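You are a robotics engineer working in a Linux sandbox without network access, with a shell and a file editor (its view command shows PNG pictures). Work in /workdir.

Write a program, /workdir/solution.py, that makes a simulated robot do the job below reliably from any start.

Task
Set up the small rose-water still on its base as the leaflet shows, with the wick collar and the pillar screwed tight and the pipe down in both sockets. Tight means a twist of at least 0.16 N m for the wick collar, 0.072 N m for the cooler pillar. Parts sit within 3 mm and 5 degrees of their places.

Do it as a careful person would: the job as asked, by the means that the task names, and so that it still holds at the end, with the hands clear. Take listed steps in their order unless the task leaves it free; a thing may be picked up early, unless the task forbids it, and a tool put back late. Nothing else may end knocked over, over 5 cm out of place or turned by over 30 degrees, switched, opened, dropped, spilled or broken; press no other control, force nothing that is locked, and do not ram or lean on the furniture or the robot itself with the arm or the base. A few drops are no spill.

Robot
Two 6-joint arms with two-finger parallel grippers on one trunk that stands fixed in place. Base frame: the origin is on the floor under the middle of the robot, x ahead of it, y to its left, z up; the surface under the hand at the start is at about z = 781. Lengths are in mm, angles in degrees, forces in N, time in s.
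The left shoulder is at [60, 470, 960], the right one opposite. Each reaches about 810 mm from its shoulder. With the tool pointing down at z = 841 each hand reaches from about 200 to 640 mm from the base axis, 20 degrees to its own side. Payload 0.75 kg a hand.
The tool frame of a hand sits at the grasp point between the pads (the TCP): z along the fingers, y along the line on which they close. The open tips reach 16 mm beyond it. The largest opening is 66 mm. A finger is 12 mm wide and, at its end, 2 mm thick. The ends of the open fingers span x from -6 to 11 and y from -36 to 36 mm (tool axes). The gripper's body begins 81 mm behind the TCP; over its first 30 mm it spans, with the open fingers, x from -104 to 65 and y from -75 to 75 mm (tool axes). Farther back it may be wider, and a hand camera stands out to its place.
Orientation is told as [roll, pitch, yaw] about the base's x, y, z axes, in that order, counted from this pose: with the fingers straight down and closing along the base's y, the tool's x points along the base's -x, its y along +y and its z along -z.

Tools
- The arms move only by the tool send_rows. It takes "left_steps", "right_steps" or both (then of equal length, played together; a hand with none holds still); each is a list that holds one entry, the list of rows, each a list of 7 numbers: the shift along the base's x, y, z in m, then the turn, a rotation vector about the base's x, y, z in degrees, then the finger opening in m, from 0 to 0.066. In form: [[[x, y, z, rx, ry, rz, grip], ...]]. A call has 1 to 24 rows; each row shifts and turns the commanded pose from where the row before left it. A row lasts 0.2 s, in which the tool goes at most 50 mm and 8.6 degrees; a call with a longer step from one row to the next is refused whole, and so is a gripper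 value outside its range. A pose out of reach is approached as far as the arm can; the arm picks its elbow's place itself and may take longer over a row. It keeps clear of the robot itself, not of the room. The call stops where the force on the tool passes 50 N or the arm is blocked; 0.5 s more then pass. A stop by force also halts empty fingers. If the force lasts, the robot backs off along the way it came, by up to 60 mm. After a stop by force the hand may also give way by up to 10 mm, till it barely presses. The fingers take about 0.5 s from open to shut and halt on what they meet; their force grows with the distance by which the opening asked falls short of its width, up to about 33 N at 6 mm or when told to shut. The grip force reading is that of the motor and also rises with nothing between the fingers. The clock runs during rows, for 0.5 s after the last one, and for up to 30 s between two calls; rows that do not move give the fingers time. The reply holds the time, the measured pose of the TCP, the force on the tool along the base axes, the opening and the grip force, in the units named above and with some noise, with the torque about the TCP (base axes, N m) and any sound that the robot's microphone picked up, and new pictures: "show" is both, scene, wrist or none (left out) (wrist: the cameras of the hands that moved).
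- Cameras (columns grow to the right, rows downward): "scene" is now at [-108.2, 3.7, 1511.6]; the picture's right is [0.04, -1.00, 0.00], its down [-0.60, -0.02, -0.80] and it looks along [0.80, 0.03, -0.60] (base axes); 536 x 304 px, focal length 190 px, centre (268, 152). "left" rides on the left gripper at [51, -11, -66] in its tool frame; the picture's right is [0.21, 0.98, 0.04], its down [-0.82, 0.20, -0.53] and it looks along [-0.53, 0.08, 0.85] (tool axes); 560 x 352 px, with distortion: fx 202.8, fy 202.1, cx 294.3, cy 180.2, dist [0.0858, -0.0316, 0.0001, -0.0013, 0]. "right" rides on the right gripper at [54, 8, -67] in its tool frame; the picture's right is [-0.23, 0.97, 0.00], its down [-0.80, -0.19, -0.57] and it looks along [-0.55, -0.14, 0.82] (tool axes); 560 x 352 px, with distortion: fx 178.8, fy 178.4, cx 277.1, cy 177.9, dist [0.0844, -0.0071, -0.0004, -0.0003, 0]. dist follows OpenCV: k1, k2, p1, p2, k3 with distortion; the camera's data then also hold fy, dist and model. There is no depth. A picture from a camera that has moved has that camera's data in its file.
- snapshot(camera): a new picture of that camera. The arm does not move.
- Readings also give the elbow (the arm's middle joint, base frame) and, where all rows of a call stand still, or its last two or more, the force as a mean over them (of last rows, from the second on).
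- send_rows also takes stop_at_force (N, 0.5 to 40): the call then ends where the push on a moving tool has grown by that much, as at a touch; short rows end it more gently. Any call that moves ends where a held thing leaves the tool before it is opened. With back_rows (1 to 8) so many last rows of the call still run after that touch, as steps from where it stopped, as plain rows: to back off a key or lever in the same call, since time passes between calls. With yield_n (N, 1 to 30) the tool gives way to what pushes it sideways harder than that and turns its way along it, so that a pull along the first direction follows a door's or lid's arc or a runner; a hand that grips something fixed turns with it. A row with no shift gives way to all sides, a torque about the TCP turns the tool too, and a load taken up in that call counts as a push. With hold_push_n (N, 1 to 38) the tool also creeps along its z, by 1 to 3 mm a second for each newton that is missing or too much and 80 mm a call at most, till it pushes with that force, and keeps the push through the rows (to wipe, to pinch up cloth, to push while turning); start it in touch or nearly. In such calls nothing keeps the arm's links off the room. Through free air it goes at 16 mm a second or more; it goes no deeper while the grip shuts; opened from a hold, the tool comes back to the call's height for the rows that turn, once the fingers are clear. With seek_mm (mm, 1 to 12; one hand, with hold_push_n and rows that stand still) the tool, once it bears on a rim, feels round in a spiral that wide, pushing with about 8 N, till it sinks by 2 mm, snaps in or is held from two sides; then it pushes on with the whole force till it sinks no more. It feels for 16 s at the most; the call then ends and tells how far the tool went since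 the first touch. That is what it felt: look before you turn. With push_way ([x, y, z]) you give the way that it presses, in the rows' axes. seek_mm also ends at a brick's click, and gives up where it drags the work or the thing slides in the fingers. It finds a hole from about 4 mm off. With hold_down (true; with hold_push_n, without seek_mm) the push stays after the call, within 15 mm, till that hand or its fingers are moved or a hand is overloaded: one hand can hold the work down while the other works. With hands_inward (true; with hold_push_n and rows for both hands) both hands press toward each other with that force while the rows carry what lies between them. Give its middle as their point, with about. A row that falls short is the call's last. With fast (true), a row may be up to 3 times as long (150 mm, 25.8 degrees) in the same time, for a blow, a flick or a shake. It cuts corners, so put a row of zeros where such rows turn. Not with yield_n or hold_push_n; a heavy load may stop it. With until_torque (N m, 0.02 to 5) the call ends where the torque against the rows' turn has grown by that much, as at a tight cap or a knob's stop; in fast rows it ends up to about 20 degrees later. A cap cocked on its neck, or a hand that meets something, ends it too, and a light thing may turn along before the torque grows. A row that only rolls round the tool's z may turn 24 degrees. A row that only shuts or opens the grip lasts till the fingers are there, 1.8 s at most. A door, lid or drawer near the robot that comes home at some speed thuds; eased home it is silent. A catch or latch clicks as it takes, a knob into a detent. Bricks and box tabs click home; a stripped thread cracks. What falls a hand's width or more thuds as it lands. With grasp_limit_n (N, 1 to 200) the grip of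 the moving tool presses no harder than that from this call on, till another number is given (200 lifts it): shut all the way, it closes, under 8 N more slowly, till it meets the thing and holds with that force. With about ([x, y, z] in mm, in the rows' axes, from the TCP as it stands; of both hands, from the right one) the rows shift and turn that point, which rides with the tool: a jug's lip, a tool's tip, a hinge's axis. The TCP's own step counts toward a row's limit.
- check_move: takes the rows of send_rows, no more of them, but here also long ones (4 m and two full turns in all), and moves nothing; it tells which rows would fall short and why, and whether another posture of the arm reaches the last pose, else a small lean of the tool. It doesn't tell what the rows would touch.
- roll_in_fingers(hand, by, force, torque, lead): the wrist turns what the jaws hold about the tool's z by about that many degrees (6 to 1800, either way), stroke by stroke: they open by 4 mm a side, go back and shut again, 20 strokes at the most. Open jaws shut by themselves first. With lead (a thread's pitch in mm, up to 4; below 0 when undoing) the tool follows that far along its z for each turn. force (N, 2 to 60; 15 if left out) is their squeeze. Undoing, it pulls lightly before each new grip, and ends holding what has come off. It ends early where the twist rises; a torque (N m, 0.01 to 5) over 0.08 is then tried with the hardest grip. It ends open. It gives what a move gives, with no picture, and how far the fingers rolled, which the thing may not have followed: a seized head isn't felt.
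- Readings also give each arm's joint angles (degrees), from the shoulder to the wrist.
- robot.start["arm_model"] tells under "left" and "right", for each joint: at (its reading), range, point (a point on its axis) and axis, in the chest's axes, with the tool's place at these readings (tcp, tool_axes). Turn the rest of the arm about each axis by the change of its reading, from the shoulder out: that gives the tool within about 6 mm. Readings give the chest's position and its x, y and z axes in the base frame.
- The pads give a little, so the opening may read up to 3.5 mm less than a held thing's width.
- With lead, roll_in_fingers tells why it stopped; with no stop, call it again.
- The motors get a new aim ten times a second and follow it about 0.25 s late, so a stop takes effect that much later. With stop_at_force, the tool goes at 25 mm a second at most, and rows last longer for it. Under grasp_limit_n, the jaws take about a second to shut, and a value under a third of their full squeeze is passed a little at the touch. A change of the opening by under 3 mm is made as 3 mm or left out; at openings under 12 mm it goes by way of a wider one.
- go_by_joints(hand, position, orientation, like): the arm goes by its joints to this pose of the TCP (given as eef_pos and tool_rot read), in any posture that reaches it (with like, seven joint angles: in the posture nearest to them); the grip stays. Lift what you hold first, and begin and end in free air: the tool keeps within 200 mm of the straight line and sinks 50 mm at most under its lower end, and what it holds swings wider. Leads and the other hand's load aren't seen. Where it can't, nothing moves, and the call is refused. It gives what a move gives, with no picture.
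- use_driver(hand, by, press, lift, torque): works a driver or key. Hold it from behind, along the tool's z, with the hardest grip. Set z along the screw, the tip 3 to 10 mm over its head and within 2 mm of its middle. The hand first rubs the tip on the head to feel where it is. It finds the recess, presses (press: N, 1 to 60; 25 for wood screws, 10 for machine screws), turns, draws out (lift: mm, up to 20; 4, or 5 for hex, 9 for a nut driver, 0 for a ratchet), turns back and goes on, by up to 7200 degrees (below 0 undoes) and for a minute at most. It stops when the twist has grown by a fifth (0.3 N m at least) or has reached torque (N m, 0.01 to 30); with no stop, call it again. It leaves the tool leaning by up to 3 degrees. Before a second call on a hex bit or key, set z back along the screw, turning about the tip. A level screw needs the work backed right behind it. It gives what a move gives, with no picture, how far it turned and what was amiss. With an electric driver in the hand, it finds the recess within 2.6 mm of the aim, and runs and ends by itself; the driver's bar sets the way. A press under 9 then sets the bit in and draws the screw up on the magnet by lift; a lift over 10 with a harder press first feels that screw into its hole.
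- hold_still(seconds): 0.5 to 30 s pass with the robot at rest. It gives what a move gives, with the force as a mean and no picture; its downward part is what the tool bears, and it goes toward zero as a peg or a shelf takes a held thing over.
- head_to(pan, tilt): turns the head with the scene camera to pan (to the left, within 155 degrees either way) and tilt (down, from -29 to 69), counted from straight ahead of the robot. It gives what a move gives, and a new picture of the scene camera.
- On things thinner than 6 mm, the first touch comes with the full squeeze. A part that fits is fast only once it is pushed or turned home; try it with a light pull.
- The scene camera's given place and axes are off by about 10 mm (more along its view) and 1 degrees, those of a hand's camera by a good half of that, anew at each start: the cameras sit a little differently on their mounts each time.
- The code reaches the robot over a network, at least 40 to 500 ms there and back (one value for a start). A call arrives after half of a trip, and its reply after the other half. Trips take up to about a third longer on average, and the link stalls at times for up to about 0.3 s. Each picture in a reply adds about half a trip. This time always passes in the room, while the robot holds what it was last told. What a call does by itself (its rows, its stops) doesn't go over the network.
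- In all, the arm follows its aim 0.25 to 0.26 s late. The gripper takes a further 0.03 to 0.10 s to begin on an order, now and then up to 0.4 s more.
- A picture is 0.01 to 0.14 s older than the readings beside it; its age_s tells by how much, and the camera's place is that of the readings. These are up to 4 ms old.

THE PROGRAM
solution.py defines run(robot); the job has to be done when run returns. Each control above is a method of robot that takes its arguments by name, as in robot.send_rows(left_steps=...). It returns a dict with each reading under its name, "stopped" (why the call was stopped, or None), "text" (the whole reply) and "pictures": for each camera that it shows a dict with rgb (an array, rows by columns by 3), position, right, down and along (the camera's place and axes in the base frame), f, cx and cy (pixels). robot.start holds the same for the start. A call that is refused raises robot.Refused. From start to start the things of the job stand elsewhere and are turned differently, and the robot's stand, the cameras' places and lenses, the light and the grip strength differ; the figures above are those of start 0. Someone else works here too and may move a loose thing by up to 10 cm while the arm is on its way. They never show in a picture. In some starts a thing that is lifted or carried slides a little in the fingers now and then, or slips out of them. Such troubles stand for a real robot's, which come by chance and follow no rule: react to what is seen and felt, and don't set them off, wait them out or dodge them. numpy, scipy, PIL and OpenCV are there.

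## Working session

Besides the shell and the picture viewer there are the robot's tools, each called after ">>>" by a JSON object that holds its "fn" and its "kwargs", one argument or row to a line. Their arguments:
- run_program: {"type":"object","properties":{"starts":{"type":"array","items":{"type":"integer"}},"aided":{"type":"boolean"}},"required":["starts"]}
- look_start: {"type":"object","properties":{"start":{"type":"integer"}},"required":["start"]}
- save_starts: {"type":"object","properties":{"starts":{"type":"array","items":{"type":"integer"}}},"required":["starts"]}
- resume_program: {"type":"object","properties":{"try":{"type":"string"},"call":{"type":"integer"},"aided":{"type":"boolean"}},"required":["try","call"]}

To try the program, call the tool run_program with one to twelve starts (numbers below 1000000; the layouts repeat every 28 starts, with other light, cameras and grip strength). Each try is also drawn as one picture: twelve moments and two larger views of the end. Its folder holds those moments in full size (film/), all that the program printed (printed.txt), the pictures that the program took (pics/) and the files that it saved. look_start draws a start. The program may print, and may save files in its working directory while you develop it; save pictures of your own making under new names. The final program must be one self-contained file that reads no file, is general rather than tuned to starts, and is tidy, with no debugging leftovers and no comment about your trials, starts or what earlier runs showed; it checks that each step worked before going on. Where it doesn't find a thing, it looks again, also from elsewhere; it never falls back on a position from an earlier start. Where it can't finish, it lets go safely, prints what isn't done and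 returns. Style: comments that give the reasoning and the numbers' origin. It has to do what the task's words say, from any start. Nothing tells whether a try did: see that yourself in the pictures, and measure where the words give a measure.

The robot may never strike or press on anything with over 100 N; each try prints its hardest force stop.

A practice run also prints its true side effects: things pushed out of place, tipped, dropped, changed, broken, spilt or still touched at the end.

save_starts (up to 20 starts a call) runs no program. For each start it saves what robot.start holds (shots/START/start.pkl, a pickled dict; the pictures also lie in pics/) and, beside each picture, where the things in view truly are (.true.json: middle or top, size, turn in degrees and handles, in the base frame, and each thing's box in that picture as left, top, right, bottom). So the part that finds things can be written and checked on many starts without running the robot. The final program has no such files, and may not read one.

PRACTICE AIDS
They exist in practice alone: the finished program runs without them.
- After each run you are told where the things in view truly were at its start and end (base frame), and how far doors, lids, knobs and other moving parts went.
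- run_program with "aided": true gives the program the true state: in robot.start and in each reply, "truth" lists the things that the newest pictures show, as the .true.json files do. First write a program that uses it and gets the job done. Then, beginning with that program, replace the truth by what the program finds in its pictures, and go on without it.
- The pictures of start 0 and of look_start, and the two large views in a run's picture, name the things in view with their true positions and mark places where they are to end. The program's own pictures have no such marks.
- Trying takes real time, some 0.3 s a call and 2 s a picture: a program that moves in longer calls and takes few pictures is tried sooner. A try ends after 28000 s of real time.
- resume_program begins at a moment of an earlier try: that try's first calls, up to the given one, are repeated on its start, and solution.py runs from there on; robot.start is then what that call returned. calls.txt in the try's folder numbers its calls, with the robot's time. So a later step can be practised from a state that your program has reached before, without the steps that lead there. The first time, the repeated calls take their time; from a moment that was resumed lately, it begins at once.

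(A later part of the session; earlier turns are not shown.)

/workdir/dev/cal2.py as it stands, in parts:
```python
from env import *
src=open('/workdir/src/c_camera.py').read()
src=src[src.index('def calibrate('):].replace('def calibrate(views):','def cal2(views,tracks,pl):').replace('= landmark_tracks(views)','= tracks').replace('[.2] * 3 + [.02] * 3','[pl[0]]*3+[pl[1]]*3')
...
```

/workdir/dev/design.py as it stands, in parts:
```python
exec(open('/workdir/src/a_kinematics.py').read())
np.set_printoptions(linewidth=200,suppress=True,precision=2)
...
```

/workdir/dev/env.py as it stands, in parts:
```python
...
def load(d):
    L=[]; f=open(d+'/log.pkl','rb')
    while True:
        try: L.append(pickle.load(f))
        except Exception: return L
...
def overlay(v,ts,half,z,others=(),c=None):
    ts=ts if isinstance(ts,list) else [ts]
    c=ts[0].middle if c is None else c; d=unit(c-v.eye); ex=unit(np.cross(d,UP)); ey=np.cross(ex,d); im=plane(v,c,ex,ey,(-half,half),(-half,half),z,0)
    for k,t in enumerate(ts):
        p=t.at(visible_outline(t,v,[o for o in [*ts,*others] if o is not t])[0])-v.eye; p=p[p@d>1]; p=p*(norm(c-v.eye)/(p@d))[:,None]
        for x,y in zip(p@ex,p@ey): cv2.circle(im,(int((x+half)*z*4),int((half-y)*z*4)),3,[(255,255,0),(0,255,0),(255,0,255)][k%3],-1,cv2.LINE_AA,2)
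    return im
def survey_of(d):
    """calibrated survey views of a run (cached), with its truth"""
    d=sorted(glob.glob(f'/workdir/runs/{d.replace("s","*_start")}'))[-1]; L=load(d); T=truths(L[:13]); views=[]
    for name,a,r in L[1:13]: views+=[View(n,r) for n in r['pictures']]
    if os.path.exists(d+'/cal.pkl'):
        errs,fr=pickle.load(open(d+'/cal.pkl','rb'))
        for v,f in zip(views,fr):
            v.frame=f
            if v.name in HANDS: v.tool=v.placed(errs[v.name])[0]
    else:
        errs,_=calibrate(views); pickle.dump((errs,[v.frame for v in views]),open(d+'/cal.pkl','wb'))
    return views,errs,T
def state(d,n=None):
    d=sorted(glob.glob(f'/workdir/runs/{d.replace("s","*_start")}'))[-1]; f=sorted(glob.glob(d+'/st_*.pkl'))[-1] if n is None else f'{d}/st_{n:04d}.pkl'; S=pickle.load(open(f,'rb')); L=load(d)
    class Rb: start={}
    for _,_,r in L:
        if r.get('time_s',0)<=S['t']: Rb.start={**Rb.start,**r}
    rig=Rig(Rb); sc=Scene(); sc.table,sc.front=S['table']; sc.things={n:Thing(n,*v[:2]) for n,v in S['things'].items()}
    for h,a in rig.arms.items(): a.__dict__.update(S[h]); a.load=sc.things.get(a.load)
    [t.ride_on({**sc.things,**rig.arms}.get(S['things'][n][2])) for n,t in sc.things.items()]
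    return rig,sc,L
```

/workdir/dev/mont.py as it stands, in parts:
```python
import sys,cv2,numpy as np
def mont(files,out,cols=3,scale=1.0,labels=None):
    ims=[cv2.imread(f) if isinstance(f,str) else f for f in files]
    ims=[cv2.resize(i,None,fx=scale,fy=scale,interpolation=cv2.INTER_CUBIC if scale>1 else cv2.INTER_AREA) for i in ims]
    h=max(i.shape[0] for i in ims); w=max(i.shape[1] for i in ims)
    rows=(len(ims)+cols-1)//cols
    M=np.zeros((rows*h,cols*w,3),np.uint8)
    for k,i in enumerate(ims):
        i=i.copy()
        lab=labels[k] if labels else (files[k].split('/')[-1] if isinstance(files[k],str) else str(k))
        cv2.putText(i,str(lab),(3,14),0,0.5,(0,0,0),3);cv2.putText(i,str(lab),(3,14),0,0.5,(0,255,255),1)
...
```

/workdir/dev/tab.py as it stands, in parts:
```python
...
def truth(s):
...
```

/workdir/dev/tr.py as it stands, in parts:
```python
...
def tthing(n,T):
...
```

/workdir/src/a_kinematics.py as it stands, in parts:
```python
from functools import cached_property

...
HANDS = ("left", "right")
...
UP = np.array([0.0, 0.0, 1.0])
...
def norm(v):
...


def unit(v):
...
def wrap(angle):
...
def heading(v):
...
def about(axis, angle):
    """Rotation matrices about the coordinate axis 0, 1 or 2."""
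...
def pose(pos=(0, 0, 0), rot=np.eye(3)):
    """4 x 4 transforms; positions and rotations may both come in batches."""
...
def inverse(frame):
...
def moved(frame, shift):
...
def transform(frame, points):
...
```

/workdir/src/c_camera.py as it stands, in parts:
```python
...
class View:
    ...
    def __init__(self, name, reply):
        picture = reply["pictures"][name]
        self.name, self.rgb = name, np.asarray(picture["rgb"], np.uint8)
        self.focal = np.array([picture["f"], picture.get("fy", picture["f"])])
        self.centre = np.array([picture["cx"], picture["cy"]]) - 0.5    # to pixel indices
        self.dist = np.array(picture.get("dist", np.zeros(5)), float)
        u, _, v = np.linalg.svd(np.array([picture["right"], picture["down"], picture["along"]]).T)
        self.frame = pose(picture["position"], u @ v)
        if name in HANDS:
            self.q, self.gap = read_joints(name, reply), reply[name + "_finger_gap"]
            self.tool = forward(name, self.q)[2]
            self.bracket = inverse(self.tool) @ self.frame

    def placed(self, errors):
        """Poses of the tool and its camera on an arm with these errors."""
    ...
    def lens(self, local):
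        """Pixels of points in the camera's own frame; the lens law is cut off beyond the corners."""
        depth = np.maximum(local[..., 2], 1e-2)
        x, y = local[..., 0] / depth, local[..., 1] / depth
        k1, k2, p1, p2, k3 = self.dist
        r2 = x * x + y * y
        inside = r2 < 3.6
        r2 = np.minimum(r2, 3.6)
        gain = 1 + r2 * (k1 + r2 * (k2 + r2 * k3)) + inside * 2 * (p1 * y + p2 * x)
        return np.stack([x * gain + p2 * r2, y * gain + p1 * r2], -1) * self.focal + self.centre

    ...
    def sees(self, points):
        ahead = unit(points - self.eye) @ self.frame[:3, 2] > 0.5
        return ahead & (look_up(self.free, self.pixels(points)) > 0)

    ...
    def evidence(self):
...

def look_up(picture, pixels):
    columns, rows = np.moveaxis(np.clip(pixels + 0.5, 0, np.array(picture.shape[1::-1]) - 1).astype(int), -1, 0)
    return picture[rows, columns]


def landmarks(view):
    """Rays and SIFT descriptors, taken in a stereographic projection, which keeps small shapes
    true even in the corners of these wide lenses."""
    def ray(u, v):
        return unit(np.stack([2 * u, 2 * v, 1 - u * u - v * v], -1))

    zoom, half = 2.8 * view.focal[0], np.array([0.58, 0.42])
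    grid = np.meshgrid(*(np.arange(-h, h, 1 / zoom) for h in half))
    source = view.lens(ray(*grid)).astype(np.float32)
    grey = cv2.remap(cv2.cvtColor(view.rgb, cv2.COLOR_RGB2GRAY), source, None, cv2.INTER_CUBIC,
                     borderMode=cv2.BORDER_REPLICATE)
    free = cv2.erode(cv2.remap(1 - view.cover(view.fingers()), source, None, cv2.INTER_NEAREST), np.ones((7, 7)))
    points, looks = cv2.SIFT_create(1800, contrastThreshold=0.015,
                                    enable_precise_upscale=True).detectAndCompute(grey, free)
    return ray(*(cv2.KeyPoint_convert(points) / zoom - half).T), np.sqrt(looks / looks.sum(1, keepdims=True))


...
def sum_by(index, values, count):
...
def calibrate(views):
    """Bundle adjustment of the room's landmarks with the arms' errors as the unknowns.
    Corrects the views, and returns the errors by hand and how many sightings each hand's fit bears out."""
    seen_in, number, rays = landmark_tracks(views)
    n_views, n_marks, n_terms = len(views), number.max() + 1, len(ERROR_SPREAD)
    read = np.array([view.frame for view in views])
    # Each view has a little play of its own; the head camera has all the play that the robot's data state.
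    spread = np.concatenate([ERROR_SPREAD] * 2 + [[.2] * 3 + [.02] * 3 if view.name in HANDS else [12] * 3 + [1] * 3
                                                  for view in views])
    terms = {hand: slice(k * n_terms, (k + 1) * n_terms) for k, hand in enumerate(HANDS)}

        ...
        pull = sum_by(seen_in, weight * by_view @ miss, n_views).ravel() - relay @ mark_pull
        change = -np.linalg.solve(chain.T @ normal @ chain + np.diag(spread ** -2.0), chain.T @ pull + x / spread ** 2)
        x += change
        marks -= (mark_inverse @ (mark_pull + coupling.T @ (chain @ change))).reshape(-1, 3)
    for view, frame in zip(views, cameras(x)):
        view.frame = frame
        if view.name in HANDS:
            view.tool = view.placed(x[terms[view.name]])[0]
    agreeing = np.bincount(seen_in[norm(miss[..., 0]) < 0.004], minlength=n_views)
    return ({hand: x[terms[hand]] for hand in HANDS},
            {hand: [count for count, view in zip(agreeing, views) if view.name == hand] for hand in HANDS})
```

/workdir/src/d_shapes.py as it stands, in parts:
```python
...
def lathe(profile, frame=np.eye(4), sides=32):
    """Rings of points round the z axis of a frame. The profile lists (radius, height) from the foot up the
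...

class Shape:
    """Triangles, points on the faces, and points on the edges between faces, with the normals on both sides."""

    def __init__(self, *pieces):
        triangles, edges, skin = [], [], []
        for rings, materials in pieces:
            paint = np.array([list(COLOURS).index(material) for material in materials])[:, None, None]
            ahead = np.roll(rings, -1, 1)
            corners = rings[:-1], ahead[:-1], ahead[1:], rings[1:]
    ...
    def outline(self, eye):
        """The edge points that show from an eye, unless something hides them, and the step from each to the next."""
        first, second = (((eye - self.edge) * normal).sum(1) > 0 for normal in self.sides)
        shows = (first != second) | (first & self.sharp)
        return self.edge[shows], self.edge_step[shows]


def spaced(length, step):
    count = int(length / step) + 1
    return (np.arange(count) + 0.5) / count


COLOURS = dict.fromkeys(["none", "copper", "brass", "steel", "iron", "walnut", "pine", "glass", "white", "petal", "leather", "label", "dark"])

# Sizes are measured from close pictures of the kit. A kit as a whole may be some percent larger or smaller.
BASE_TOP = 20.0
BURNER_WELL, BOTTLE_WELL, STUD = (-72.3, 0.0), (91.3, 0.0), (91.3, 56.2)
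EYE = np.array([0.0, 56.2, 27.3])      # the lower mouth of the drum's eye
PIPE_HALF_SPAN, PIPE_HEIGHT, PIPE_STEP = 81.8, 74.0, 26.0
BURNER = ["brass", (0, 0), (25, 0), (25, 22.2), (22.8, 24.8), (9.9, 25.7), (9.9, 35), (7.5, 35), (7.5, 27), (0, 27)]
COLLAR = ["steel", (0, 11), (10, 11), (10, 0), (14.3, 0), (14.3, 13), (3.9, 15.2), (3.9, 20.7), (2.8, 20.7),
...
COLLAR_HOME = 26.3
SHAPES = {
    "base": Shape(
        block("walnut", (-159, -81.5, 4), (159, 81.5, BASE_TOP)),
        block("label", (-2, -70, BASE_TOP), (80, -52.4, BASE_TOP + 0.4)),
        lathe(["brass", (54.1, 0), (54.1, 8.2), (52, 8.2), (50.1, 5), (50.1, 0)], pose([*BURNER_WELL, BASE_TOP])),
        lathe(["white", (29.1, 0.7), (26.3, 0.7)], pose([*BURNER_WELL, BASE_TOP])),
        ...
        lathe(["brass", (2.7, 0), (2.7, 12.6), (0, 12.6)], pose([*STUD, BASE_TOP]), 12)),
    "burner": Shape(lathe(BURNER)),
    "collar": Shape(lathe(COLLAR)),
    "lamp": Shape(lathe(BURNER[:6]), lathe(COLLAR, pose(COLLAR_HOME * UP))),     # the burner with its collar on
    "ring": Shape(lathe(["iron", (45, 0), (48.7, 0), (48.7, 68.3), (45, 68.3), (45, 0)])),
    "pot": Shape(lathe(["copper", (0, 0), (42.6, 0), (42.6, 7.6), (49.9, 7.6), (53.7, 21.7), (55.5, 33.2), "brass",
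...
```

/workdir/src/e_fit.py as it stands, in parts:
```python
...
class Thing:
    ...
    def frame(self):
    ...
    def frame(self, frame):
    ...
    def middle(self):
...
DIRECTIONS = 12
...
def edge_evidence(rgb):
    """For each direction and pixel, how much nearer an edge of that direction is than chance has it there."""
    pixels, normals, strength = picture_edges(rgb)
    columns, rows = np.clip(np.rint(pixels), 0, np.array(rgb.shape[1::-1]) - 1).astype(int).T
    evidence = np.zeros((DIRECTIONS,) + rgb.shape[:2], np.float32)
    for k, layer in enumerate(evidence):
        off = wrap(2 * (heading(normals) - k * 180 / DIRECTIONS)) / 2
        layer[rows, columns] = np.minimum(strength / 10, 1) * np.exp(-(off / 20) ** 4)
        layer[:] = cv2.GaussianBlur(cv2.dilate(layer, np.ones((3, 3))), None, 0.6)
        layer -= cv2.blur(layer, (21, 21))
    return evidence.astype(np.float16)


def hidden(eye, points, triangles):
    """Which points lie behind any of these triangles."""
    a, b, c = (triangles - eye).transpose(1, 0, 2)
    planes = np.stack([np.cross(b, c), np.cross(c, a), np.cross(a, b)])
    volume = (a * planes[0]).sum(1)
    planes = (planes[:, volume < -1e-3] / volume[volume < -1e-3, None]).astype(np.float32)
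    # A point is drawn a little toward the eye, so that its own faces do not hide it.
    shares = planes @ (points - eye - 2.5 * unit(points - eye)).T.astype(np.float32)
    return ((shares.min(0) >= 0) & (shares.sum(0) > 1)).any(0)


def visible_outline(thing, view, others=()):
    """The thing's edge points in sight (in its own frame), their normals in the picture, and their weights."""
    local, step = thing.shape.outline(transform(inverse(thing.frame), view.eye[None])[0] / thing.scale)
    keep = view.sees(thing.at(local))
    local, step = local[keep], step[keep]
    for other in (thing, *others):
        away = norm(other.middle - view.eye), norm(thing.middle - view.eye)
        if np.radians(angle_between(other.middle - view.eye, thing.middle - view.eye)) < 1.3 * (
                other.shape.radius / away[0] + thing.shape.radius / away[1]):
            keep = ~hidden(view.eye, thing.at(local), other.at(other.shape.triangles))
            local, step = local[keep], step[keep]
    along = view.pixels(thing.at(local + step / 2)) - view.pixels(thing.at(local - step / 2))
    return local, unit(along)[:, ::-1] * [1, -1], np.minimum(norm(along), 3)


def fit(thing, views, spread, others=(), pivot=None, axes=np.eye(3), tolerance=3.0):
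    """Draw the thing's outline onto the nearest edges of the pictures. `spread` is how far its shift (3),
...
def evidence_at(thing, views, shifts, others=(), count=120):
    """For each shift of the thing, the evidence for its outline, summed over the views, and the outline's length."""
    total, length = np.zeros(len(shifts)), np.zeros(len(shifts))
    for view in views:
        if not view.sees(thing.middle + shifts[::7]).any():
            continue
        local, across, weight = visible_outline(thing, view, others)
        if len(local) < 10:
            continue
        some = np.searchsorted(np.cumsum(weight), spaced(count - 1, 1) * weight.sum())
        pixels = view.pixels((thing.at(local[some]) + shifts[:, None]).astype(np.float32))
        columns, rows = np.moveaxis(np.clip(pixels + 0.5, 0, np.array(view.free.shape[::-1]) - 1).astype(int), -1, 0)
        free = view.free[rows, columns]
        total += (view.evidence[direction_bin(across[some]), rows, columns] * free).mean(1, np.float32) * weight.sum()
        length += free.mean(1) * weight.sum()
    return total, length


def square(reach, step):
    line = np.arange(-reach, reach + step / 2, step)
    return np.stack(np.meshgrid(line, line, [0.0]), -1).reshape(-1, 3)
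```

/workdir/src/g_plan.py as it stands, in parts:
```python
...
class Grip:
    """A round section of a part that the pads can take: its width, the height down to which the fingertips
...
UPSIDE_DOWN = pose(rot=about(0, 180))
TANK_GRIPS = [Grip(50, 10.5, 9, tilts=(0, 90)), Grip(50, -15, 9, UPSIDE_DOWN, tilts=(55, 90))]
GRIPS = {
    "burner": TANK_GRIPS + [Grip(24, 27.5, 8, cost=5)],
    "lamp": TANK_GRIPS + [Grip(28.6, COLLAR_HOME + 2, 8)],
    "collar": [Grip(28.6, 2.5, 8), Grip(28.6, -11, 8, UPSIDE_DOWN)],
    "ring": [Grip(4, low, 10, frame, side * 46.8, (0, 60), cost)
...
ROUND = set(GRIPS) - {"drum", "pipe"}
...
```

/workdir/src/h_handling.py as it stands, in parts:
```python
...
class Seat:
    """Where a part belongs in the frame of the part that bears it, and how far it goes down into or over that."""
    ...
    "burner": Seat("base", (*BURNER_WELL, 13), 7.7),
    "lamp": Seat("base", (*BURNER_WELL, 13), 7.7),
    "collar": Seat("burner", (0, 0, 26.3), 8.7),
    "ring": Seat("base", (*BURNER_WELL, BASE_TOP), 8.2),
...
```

```bash
cd /workdir/dev; python3 - <<'E'
from env import *
L=load('../runs/030_start7')
ims=[np.asarray(r['pictures']['left']['rgb'],np.uint8)[...,::-1] for n,a,r in L if 'left' in r.get('pictures',{})]
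print(len(ims))
mont([ims[-1][::-1,::-1].copy()],'m1.png',1,2.2,['end'])
for n,a,r in L:
    if r.get('time_s'): print(r['time_s'],r['right_joint angles'],r['right_contact_force'],r['right_ft_torque'],end=' | '); print([l for l in r['text'].split('\n') if not l.startswith(('left','right','time','chest','head'))])
print([t for t in L[-1][2]['truth'] if t['name'] in('swan neck pipe','cooler drum')])
E
```

```text
15
1098.7 [43.2, 30.8, 0.0, 52.7, 2.8, 59.3, -59.3] [11.8, 11.8, 6.3] [-0.3, 0.22, -0.09] | ['taken']
1104.4 [43.2, 30.8, 0.0, 52.7, 2.8, 59.3, -59.4] [12.3, 12.1, 5.4] [-0.27, 0.23, -0.1] | []
1105.5 [43.2, 30.8, 0.0, 52.8, 2.8, 59.3, -59.4] [13.1, 12.8, 4.8] [-0.3, 0.2, -0.05] | []
1107.1 [43.2, 30.8, 0.0, 52.1, 2.8, 59.7, -59.6] [-1.3, -0.8, -6.6] [0.23, -0.17, -0.02] | []
1109.3 [43.3, 31.4, 0.0, 51.3, 2.7, 60.3, -59.7] [-8.6, -7.8, -4.0] [0.03, 0.05, 0.05] | []
1111.5 [43.3, 31.4, 0.0, 51.4, 2.7, 60.4, -59.5] [1.5, 0.2, 3.6] [0.06, -0.03, -0.01] | []
1113.7 [43.4, 31.4, 0.0, 52.0, 2.7, 60.2, -59.3] [0.4, -0.6, 2.7] [-0.15, 0.23, 0.03] | []
1115.9 [43.4, 31.4, 0.0, 52.3, 2.7, 59.8, -59.2] [-0.4, -1.4, 3.1] [-0.08, 0.18, 0.04] | []
1118.1 [43.4, 31.4, 0.0, 52.4, 2.7, 59.5, -59.1] [0.9, 0.4, 4.0] [-0.09, 0.24, 0.0] | []
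1120.3 [43.4, 31.4, 0.0, 52.7, 2.7, 59.1, -59.0] [3.6, 1.7, 7.0] [-0.1, 0.18, -0.05] | []
1122.5 [43.3, 31.3, 0.0, 53.5, 2.7, 58.3, -58.9] [9.7, 8.0, 13.8] [-0.18, 0.21, -0.18] | []
1124.7 [43.3, 30.8, 0.0, 54.3, 2.6, 58.2, -58.9] [15.4, 13.2, 4.2] [0.07, 0.11, -0.02] | []
1126.9 [43.3, 30.7, 0.0, 54.6, 2.5, 57.7, -59.0] [-2.8, -7.0, 1.4] [0.25, -0.04, 0.02] | []
1129.1 [43.4, 30.7, 0.0, 54.6, 2.4, 57.7, -58.8] [-5.5, -7.5, 0.6] [0.04, 0.16, -0.02] | []
1131.3 [43.4, 30.7, 0.0, 54.5, 2.6, 57.7, -59.0] [-2.8, -4.5, 3.4] [-0.18, 0.12, -0.09] | []
1132.9 [43.4, 30.7, 0.0, 54.5, 2.6, 57.7, -59.0] [-3.4, -6.1, 3.8] [-0.17, 0.07, -0.11] | []
1134.9 [43.3, 30.7, 0.0, 54.7, 2.5, 57.7, -58.9] [-4.0, -4.3, -3.4] [0.19, -0.18, 0.02] | []
1137.5 [43.3, 26.3, 0.0, 53.2, 2.7, 63.6, -59.3] [0.8, 0.8, -5.4] [0.2, -0.14, 0.0] | []
[{'name': 'cooler drum', 'centre': [533.0, -109.0, 946.0], 'size': [57.0, 95.0, 88.0], 'yaw': -88.0, 'tilt': 2, 'foot_top_z': [900.0, 992.0]}, {'name': 'swan neck pipe', 'centre': [507.0, -27.0, 1016.0], 'size': [180.0, 19.0, 84.0], 'yaw': -87.0, 'tilt': 3, 'foot_top_z': [973.0, 1060.0]}]
```

View /workdir/dev/m1.png

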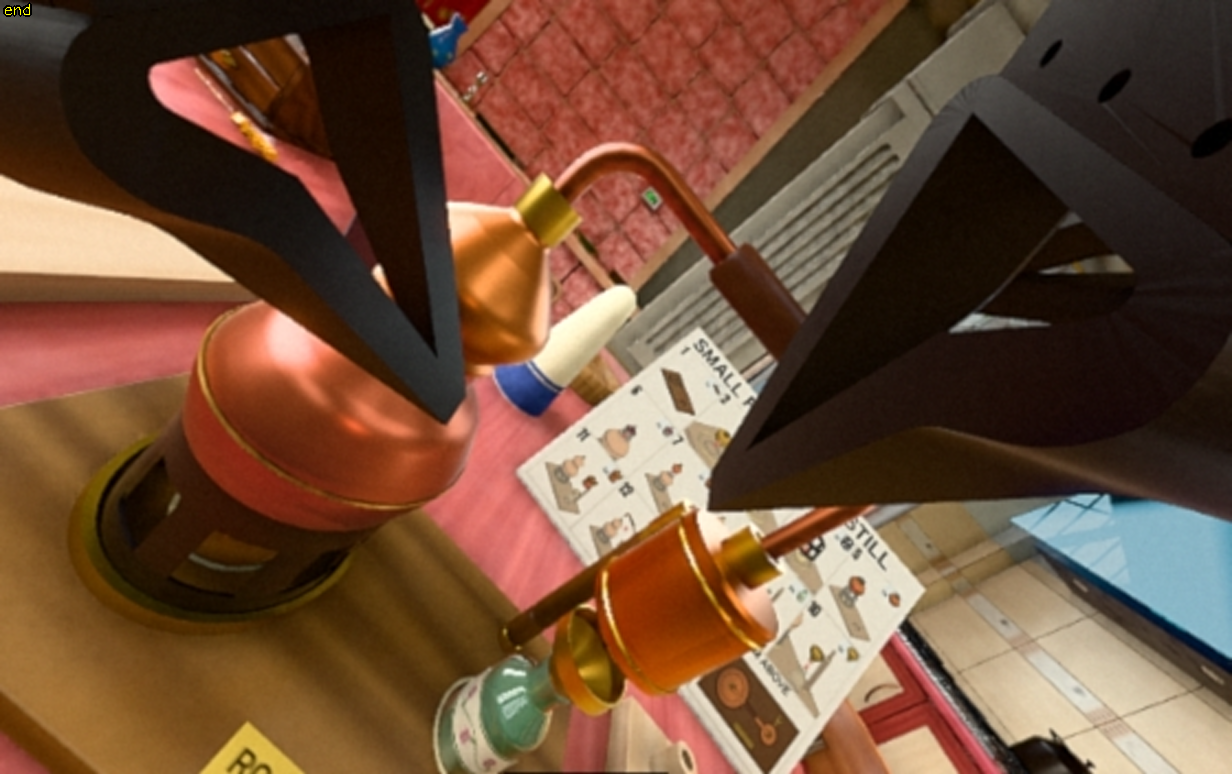

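```bash
cd /workdir
ls runs | tail -5; df -h /workdir | tail -1; free -m; du -sh runs; cd dev; python3 - <<'E'
from env import *
views,errs,T=survey_of('022s10')
mont([np.ascontiguousarray(v.rgb[::-1,::-1,::-1]) for v in views[:-1]],'m1.png',5,0.52,[f'{i}{v.name[0]}' for i,v in enumerate(views[:-1])])
for n,t in T.items(): print(n,t['centre'],t['size'],t['yaw'],t['tilt'],t['foot_top_z'])
E
```

```text
026_start7
027_start7
028_start7
029_start7
030_start7
/dev/vda        252G  2.8G   79G   4% /
               total        used        free      shared  buff/cache   available
Mem:            3984         221        3855          13          62        3763
Swap:              0           0           0
1.4G	runs
still base [518.0, 142.0, 795.0] [323.0, 166.0, 33.0] -111.0 0 [778.0, 812.0]
spirit burner [444.0, 423.0, 820.0] [51.0, 51.0, 37.0] -7.0 0 [801.0, 839.0]
stove ring [501.0, 560.0, 837.0] [100.0, 100.0, 70.0] -152.0 0 [801.0, 872.0]
still pot [375.0, 558.0, 844.0] [113.0, 113.0, 86.0] -5.0 0 [801.0, 887.0]
petal basket [355.0, 439.0, 832.0] [49.0, 49.0, 61.0] -104.0 0 [801.0, 862.0]
onion head [547.0, 434.0, 842.0] [78.0, 78.0, 82.0] 93.0 0 [801.0, 884.0]
receiver bottle [441.0, -306.0, 838.0] [41.0, 41.0, 76.0] -97.0 0 [800.0, 876.0]
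drip funnel [342.0, -123.0, 798.0] [43.0, 41.0, 40.0] 141.0 0 [778.0, 818.0]
cooler drum [521.0, -143.0, 832.0] [57.0, 95.0, 88.0] -85.0 0 [788.0, 876.0]
swan neck pipe [633.0, -192.0, 824.0] [180.0, 19.0, 84.0] -85.0 0 [782.0, 866.0]
wick collar [407.0, -206.0, 813.0] [30.0, 29.0, 26.0] 19.0 0 [800.0, 826.0]
cooler pillar [566.0, -271.0, 864.0] [18.0, 18.0, 164.0] -168.0 0 [782.0, 947.0]
still cooler board [521.0, -201.0, 803.0] [235.0, 293.0, 49.0] -85.0 0 [778.0, 827.0]
still pot board [449.0, 518.0, 790.0] [244.0, 314.0, 23.0] -85.0 0 [778.0, 801.0]
leaflet [846.0, -137.0, 911.0] [420.0, 193.0, 265.0] -92.0 0 [778.0, 1044.0]
rock candy stick [690.0, 663.0, 786.0] [130.0, 14.0, 16.0] -118.0 0 [778.0, 794.0]Traceback (most recent call last):
  File "<stdin>", line 4, in <module>
KeyError: 'size'
```

View /workdir/dev/m1.png

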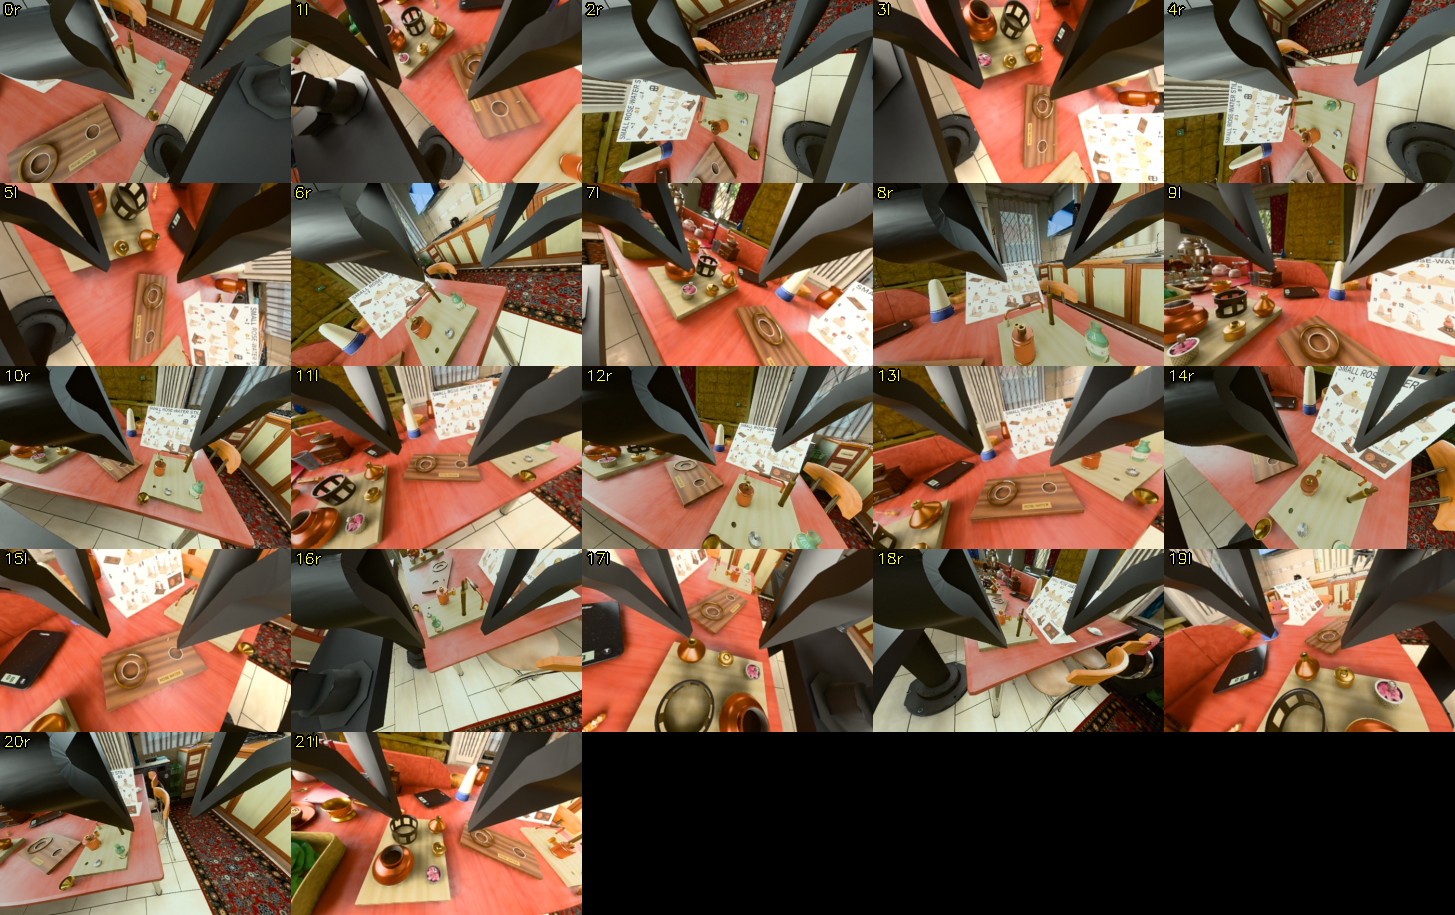

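```bash
cd /workdir
python3 - <<'E'
p='/workdir/src/c_camera.py'; s=open(p).read()
old=s[s.index('    agreeing = np.bincount'):]
s=s.replace(old,'''    agrees = norm(miss[..., 0]) < 0.004
    count = np.bincount(number, agrees, n_marks)
    # The mean of a landmark's rays is the shorter the wider they fan out; 0.99 stands for about 16 degrees.
    sure = (count >= 3) & (norm(sum_by(number, way * agrees[:, None], n_marks)) < 0.99 * count)
    return {hand: x[terms[hand]] for hand in HANDS}, marks[sure], np.bincount(seen_in, agrees, n_views)
''').replace("Corrects the views, and returns the errors by hand and how many sightings each hand's fit bears out.","Corrects the views. Returns the errors by hand, the well fixed landmarks, and the good sightings by view.")
open(p,'w').write(s)
p='/workdir/dev/env.py'; s=open(p).read()
old=s[s.index("    if os.path.exists(d+'/cal.pkl'):"):s.index("def state(")]
s=s.replace(old,'''    if not os.path.exists(d+'/cal2.pkl'):
        r=calibrate(views); pickle.dump((*r,[v.frame for v in views]),open(d+'/cal2.pkl','wb'))
    errs,marks,cnt,fr=pickle.load(open(d+'/cal2.pkl','rb'))
    for v,f in zip(views,fr):
        v.frame=f
        if v.name in HANDS: v.tool=v.placed(errs[v.name])[0]
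    return [v for v in views if v.name in HANDS],errs,T,marks,cnt
''')
open(p,'w').write(s)
E
cd dev; python3 - <<'E'
from env import *
for r in ['007s0','007s1','007s2','007s3','007s4','022s7','022s10']:
    t0=time.time(); views,errs,T,m,cnt=survey_of(r); z=T['still base']['foot_top_z'][0]
    w=m[(m[:,0]>250)&(m[:,0]<760)&(abs(m[:,1])<700)]
    print(r,z,len(m),cnt.astype(int),round(time.time()-t0)); print('  ',np.histogram(w[:,2]-z,np.arange(-15,46,2))[0])
E
```

```text
007s0 781.0 426 [ 86   0 173  63 227  68 191  66 203  68 212 165 305 157 100  40  14   0 125  24 223  42 122] 5
   [ 0  0  0  0  0  0  1  1  3  4  2  4  1  2  4  4  8  7 34 11  4  7  6  8  7  3  4  2  3  4]
007s1 784.0 413 [ 78  38 166 148 169 127 197 224 204 232 225 244 315 248 140  47   5   2  87   7 197  52 240] 4
   [ 0  0  0  0  0  0  0  3  4  1  5  3  2  6  4  6  6 20 18 19  4  5  3  1  5  1  7  3  5  3]
007s2 778.0 458 [ 53  23 289 204 296 208 237 170 191 235 408 296 249 272  17 221  25  10 143  37 201  79 221] 4
   [ 0  0  0  0  0  0  0  0  0  1  2  1  3  2  2  5  1  9 13 17 16  4  4  0  0  0  1  0  0  0]
007s3 786.0 392 [ 24  33 101  79 120 110 141  75 160 125 173 204 240 223  85 181   2   0  63  37 101  43 139] 4
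   [ 0  0  0  0  0  1  1  5  1  1  1  0  2  6  3  3 11 25 13  1  7  9  4  3  3  0  1  0  1  1]
007s4 776.0 465 [ 97  32 173 109 213 103 165 107 192 112 203 133 328 156 122  78  24   1 131  12 206  88 196] 4
   [ 0  0  1  0  0  0  0  1  3  3  3  0  2  3  3  3  5 27 28  7  4  5  6  7  2  4  2  4  4  5]
022s7 778.0 480 [ 43  34 133 112 192 102 174  99 191 201 314 224 328 224 157 168   8  61  77 105 135 185 191] 4
   [ 0  0  0  0  0  0  4  6  3  2  2  3  2  1  4  2 11 19 11 15  5  4  5  2  0  3  3  2  1  4]
022s10 778.0 418 [ 98  33 339 156 295 236 315 155 150 173 314 273 289 267 131 190  18  31  61  81 225  66 255] 3
   [ 1  1  0  1  0  0  0  4  3  1  6  2  2  5  3  9 22 30  7  4  2  2  2  1  1  0  0  1  0  0]
```

```bash
cd /workdir; python3 - <<'E'
p='/workdir/src/d_shapes.py'; s=open(p).read()
old=s[s.index('BURNER = ['):s.index('SHAPES = {')]; s=s.replace(old,'')
old=s[s.index('    "burner": Shape('):s.index('    "ring": Shape(')]
s=s.replace(old,'''    "burner": Shape(lathe(["brass", (0, 0), (25, 0), (25, 22.2), (22.8, 24.8), (9.9, 25.7), (9.9, 35), (7.5, 35),
                           (7.5, 27), (0, 27)])),
    "collar": Shape(lathe(["steel", (0, 11), (10, 11), (10, 0), (14.3, 0), (14.3, 13), (3.9, 15.2), (3.9, 20.7),
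                           (2.8, 20.7), "white", (2.8, 25.5), (0, 25.5)])),
''')
s=s.replace('''        return self.edge[shows], self.edge_step[shows]
''','''        return self.edge[shows], self.edge_step[shows]

    @lru_cache(maxsize=None)
    def sketch(self, x, y, z, octave):
        """64 points spread evenly over the outline as seen from this direction and 2 ** octave mm away, each
        followed by its neighbour along the edge. Every leading part of them is spread evenly too."""
        way = unit(np.array([x, y, z], float))
        eye = self.middle + 2.0 ** octave * way
        points, steps = self.outline(eye)
        length = np.cumsum(norm(np.cross(steps, way)))
        golden = (np.arange(200) * 0.618034 + way.sum()) % 1
        some = np.searchsorted(length, golden * length[-1])
        some = some[np.argsort(hidden(eye, points[some], self.triangles), kind="stable")[:64]]
        return np.stack([points[some], points[some] + unit(steps[some])], 1).astype(np.float32)
''')
p2='/workdir/src/e_fit.py'; e=open(p2).read()
hid=e[e.index('def hidden('):e.index('def visible_outline')]; e=e.replace(hid,'')
s=s.replace('class Shape:',hid+'class Shape:')
open(p,'w').write(s)
e=e.replace('def square(','''def likeness(thing, frames, views, count=64):
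    """For each frame, the mean evidence along the outlines that the thing would show there."""
    total, seen = np.zeros(len(frames)), np.zeros(len(frames))
    rots, places = frames[:, :3, :3], frames[:, :3, 3]
    middles = places + rots @ thing.shape.middle * thing.scale
    for view in views:
        some = np.nonzero(view.sees(middles) | (norm(middles - view.eye) < 200))[0]
        if not len(some):
            continue
        eye = np.einsum("nij,ni->nj", rots[some], view.eye - middles[some])
        cells = np.rint(np.c_[5 * unit(eye), np.log2(np.clip(norm(eye), 100, 300))]).astype(int)
        _, first, kind = np.unique(cells @ 12 ** np.arange(4), return_index=True, return_inverse=True)
        local = np.array([thing.shape.sketch(*cell)[:count].reshape(-1, 3).T for cell in cells[first]])[kind]
        placed = (inverse(view.frame)[:3] @ frames[some]).astype(np.float32)
        pixels = view.lens(np.swapaxes(placed[..., :3] * np.float32(thing.scale) @ local + placed[..., 3:], 1, 2))
        along, pixels = pixels[:, 1::2] - pixels[:, ::2], pixels[:, ::2]
        rows, columns = cells_of(view.free, pixels)
        free = view.free[rows, columns]
        across = np.rint((heading(along) + 90) * DIRECTIONS / 180).astype(int) % DIRECTIONS
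        weight = 300 / np.maximum(norm(eye), 150)       # near views tell more
        total[some] += weight * (view.evidence[across, rows, columns] * free).mean(1) / 100
        seen[some] += weight * free.mean(1)
    return total / (seen + 0.25 * len(views) ** 0.5)    # a glimpse does not count in full


def square(''').replace("return evidence.astype(np.float16)","return (100 * evidence).astype(np.int8)").replace(".mean(1, np.float32) * weight.sum()",".mean(1, np.float32) * weight.sum() / 100")
open(p2,'w').write(e)
p='/workdir/src/c_camera.py'; s=open(p).read()
s=s.replace('''def look_up(picture, pixels):
    columns, rows = np.moveaxis(np.clip(pixels + 0.5, 0, np.array(picture.shape[1::-1]) - 1).astype(int), -1, 0)
    return picture[rows, columns]''','''def cells_of(picture, pixels):
    """Rows and columns; whatever lies outside goes to the border."""
    return tuple(np.clip(pixels[..., 1 - k] + 0.5, 0, picture.shape[k] - 1).astype(int) for k in (0, 1))''').replace("look_up(self.free, self.pixels(points)) > 0","self.free[cells_of(self.free, self.pixels(points))] > 0")
s=s.replace('''        k1, k2, p1, p2, k3 = self.dist
''','''        k1, k2, p1, p2, k3 = self.dist
''').replace('''self.focal = np.array([picture["f"], picture.get("fy", picture["f"])])
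        self.centre = np.array([picture["cx"], picture["cy"]]) - 0.5    # to pixel indices
        self.dist = np.array(picture.get("dist", np.zeros(5)), float)''','''self.fx, self.fy = float(picture["f"]), float(picture.get("fy", picture["f"]))
        self.cx, self.cy = float(picture["cx"]) - 0.5, float(picture["cy"]) - 0.5    # to pixel indices
        self.dist = [float(term) for term in picture.get("dist", np.zeros(5))]''').replace("return np.stack([x * gain + p2 * r2, y * gain + p1 * r2], -1) * self.focal + self.centre","return np.stack([(x * gain + p2 * r2) * self.fx + self.cx, (y * gain + p1 * r2) * self.fy + self.cy], -1)").replace("view.focal[0]","view.fx")
open(p,'w').write(s)
p='/workdir/src/a_kinematics.py'; s=open(p).read(); s=s.replace("import cached_property","import cached_property, lru_cache"); open(p,'w').write(s)
p='/workdir/src/g_plan.py'; s=open(p).read()
s=s.replace('''TANK_GRIPS = [Grip(50, 10.5, 9, tilts=(0, 90)), Grip(50, -15, 9, UPSIDE_DOWN, tilts=(55, 90))]\n''','').replace('''    "burner": TANK_GRIPS + [Grip(24, 27.5, 8, cost=5)],
    "lamp": TANK_GRIPS + [Grip(28.6, COLLAR_HOME + 2, 8)],
''','''    "burner": [Grip(50, 10.5, 9, tilts=(0, 90)), Grip(50, -15, 9, UPSIDE_DOWN, tilts=(55, 90)),
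               Grip(28.6, 28, 8, cost=3)],       # its neck, or later the collar on it
''')
open(p,'w').write(s)
p='/workdir/src/h_handling.py'; s=open(p).read(); s=s.replace('''    "lamp": Seat("base", (*BURNER_WELL, 13), 7.7),\n''',''); open(p,'w').write(s)
E
cat > dev/det0.py <<'E'
from env import *
H0={'base':0,'pot':22.3,'ring':22.3,'head':22.3,'basket':22.3,'burner':22.3,'drum':10,'bottle':21.5,'pillar':4,'collar':21.5,'pipe':4,'funnel':6}
def cands(t,rot,z,xy,step):
    sym=t.name in ROUND and abs(rot[2,2])>.99
    r=norm(((t.shape.edge-t.shape.middle)@rot.T)[:,:2]).max()
    for yaw in [0] if sym else np.arange(0,360,np.degrees(1.4*step/r)):
        R=about(2,yaw)@rot; yield pose(np.c_[xy,np.full(len(xy),z)]-(R@t.shape.middle)*[1,1,0],R)
for r in sys.argv[1:]:
    views,errs,T,m,cnt=survey_of(r); b=tthing('base',T); g=np.vstack([square(14,2)+z*UP for z in (-6,-3,0,3,6)]); e=likeness(b,moved(b.frame,g),views); b.frame=moved(b.frame,g[e.argmax()]); fit(b,views,[2,2,2,0,0,2,0]); table=b.frame[2,3]
    for n in H0:
        t0=time.time(); tt=tthing(n,T); t=Thing(n,np.eye(4),1 if n=='base' else b.scale); step=6
        xy=np.stack(np.meshgrid(np.arange(260,760,step),np.arange(-720,720,step)),-1).reshape(-1,2)
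        if n in('base','pipe','drum'): xy=xy[norm(xy-tt.middle[:2])<220]
        rot=np.eye(3); z=table+H0[n]
        if n=='funnel' and tt.frame[2,2]<.9: rot=tt.frame[:3,:3]; z=table-(t.shape.edge@rot.T)[:,2].min()
        keep=[]
        for F in cands(t,rot,z,xy,step): keep.append(F[np.argsort(-likeness(t,F,views,4))[:len(F)//(15 if n in ROUND else 60)]])
        F=np.vstack(keep); s=likeness(t,F,views,24); F=F[np.argsort(-s)[:500]]; s=likeness(t,F,views); i=s.argmax(); mid=transform(F,t.shape.middle[None])[:,0]
        far=norm(mid-mid[i])>25
        print(r,n,(mid[i]-tt.middle).round(),s[i].round(2),'next',s[far].max(initial=0).round(2),mid[far][s[far].argmax()].round()[:2] if far.any() else '',round(time.time()-t0,1),'s', np.round(wrap(heading(F[i][:3,0])-heading(tt.frame[:3,0]))) if n not in ROUND else rot[2,2].round(2))
E
cd dev; python3 det0.py 022s10 007s2
```

```text
022s10 base [ 0.  8. -2.] 0.33 next 0.21 [572. 282.] 5.8 s 2.0
022s10 pot [-7.  6. -4.] 0.28 next 0.07 [ 710. -180.] 0.3 s 1.0
022s10 ring [-7. 10. -5.] 0.36 next 0.09 [542. 216.] 0.3 s 1.0
022s10 head [-5.  4. -4.] 0.3 next 0.21 [ 500. -138.] 0.3 s 1.0
022s10 basket [ 79. -13.  -5.] 0.27 next 0.25 [350. 444.] 0.3 s 1.0
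022s10 burner [-4.  9. -5.] 0.28 next 0.15 [ 452. -300.] 0.3 s 1.0
022s10 drum [ 3.  5. -3.] 0.39 next 0.35 [ 506. -156.] 1.8 s 3.0
022s10 bottle [ 5.  6. -4.] 0.33 next 0.12 [ 506. -138.] 0.3 s 1.0
022s10 pillar [ 6.  7. -4.] 0.35 next 0.09 [ 578. -660.] 0.3 s 1.0
022s10 collar [ 3.  2. -4.] 0.33 next 0.14 [476.  60.] 0.3 s 1.0
022s10 pipe [ 5.  6. -4.] 0.28 next 0.13 [ 608. -186.] 2.6 s 180.0
022s10 funnel [ 230. -141.   -3.] 0.12 next 0.11 [ 416. -144.] 0.3 s -1.0
007s2 base [7. 4. 4.] 0.34 next 0.21 [512. 198.] 6.5 s 0.0
007s2 pot [8. 3. 3.] 0.27 next 0.07 [ 530. -192.] 0.2 s 1.0
007s2 ring [6. 8. 2.] 0.35 next 0.11 [542. 714.] 0.2 s 1.0
007s2 head [5. 7. 3.] 0.24 next 0.15 [434. 426.] 0.2 s 1.0
007s2 basket [4. 5. 3.] 0.3 next 0.21 [398. 264.] 0.2 s 1.0
007s2 burner [10.  8.  2.] 0.24 next 0.16 [ 536. -318.] 0.2 s 1.0
007s2 drum [1. 3. 3.] 0.33 next 0.32 [422. 432.] 1.2 s 9.0
007s2 bottle [5. 3. 3.] 0.38 next 0.15 [ 530. -324.] 0.2 s 1.0
007s2 pillar [4. 5. 3.] 0.29 next 0.13 [ 500. -666.] 0.2 s 1.0
007s2 collar [6. 5. 2.] 0.24 next 0.13 [398. 264.] 0.2 s 1.0
007s2 pipe [3. 4. 2.] 0.29 next 0.1 [554. 456.] 2.5 s -0.0
007s2 funnel [8. 7. 2.] 0.28 next 0.2 [626.  -6.] 4.5 s 0.45
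```

```bash
cd /workdir/dev; python3 - <<'E'
from env import *
from tab import truth
for s in range(28):
    T=truth(s); t=T.get('drip funnel')
    if t: print(s,t['centre'],t['tilt'],t['foot_top_z'][0]-T['still base']['foot_top_z'][0],end=' | ')
print([(s,n,t['tilt']) for s in range(28) for n,t in truth(s).items() if t.get('tilt',0)>3 and n!='drip funnel'])
ims=[]
for r in ['022s10','007s0','007s1']:
    views,errs,T,m,cnt=survey_of(r); t=tthing('funnel',T); vs=sorted([v for v in views if v.sees(t.middle)],key=lambda v:norm(v.eye-t.middle))[:5]
    ims+=[overlay(v,[],45,3,c=t.middle) for v in vs]
mont(ims,'m1.png',5,1,['']*15)
E
```

```text
0 [335.0, -381.0, 807.0] 0 6.0 | 1 [360.0, -300.0, 803.0] 0 0.0 | 2 [420.0, -253.0, 791.0] 63 -19.0 | 3 [339.0, -228.0, 800.0] 63 -19.0 | 4 [290.0, -352.0, 795.0] 0 0.0 | 5 [370.0, -247.0, 791.0] 63 -20.0 | 6 [356.0, -292.0, 787.0] 62 -18.0 | 7 [378.0, -283.0, 804.0] 0 6.0 | 8 [296.0, -216.0, 809.0] 0 0.0 | 9 [493.0, -310.0, 799.0] 0 5.0 | 10 [342.0, -123.0, 798.0] 0 0.0 | 11 [348.0, -247.0, 800.0] 0 5.0 | 12 [337.0, -272.0, 803.0] 0 0.0 | 13 [450.0, -132.0, 814.0] 0 6.0 | 14 [328.0, -161.0, 807.0] 0 0.0 | 15 [320.0, -273.0, 786.0] 63 -20.0 | 16 [411.0, -262.0, 807.0] 0 0.0 | 17 [712.0, 256.0, 802.0] 63 -20.0 | 18 [325.0, -251.0, 787.0] 62 -21.0 | 19 [446.0, -289.0, 803.0] 0 5.0 | 20 [510.0, -221.0, 811.0] 0 5.0 | 21 [329.0, -385.0, 800.0] 0 0.0 | 22 [321.0, -322.0, 804.0] 0 0.0 | 23 [410.0, -346.0, 806.0] 0 6.0 | 24 [632.0, 335.0, 801.0] 0 6.0 | 25 [380.0, -218.0, 815.0] 0 6.0 | 26 [354.0, -227.0, 800.0] 0 0.0 | 27 [411.0, -222.0, 809.0] 0 6.0 | []
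```

View /workdir/dev/m1.png

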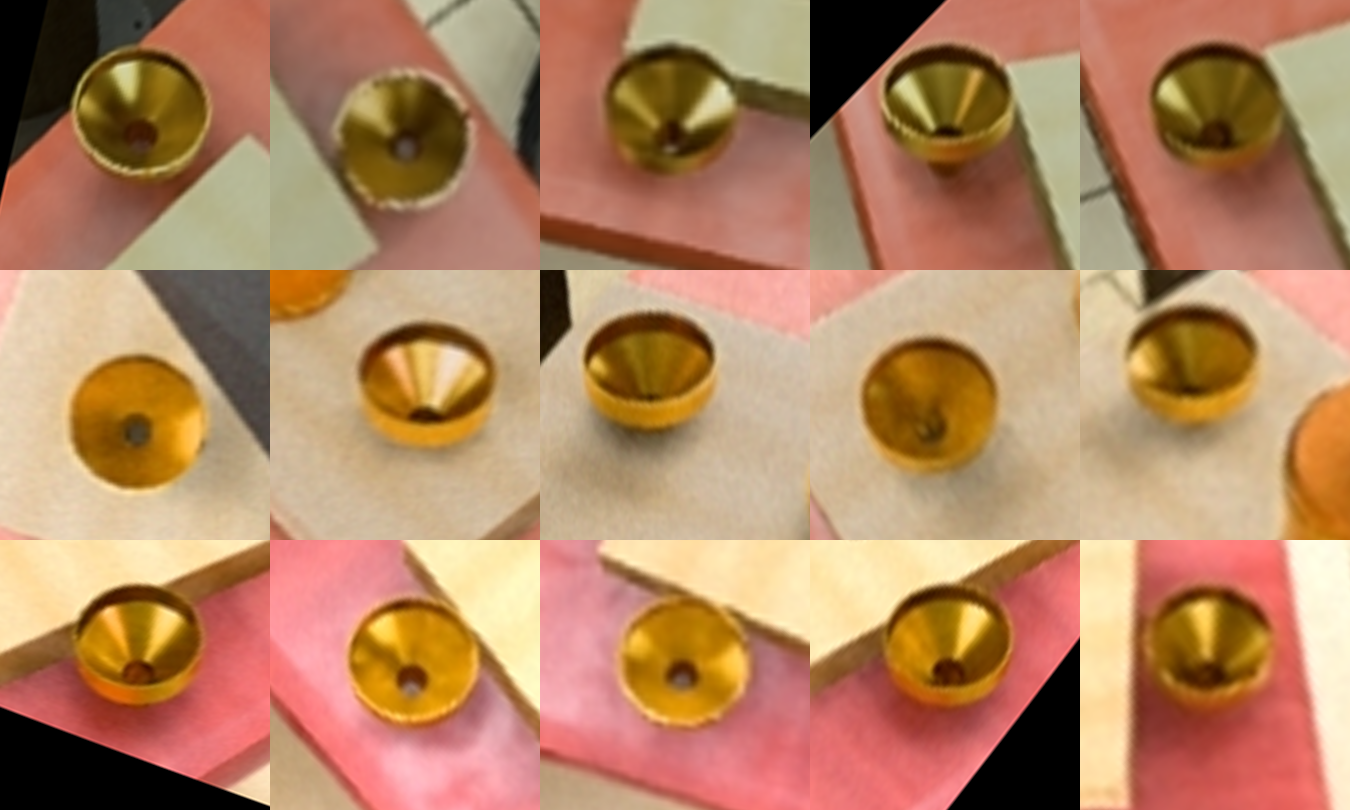

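```bash
cd /workdir
mkdir -p old; cp -r src old/src1; cp dev/xl.py old/
sed -i "s/if n=='funnel' and .*/if t['tilt']>20: Rz=Rz@about(0,t['tilt'])/" dev/tr.py
cd dev; python3 - <<'E'
from env import *
ims=[]
for r in ['022s10','007s2','022s7']:
    views,errs,T,m,cnt=survey_of(r); t=tthing('pipe',T); g=np.vstack([square(14,2)+z*UP for z in (-6,-3,0,3,6)]); e=likeness(t,moved(t.frame,g),views); t.frame=moved(t.frame,g[e.argmax()]); fit(t,views,[2,2,2,0,0,2,0])
    SHAPES['post']=Shape(lathe(['pine',(10,0),(10,27),(5.5,27),(5.5,8)],sides=20)); p=Thing('post',t.frame@pose(np.array([-PIPE_HALF_SPAN,0,17.5])*t.scale),t.scale)
    vs=sorted([v for v in views if v.sees(p.middle)],key=lambda v:norm(v.eye-p.middle))[:5]
    ims+=[overlay(v,[p] if k%2 else [],40,3,c=p.middle) for k,v in enumerate(vs)]
    print(likeness(p,np.array([p.frame,p.frame@pose([2*PIPE_HALF_SPAN*t.scale,0,0])]),views))
mont(ims,'m1.png',5,1,['']*15)
E
```

```text
[0.17 0.02]
[0.19 0.05]
[0.22 0.02]
```

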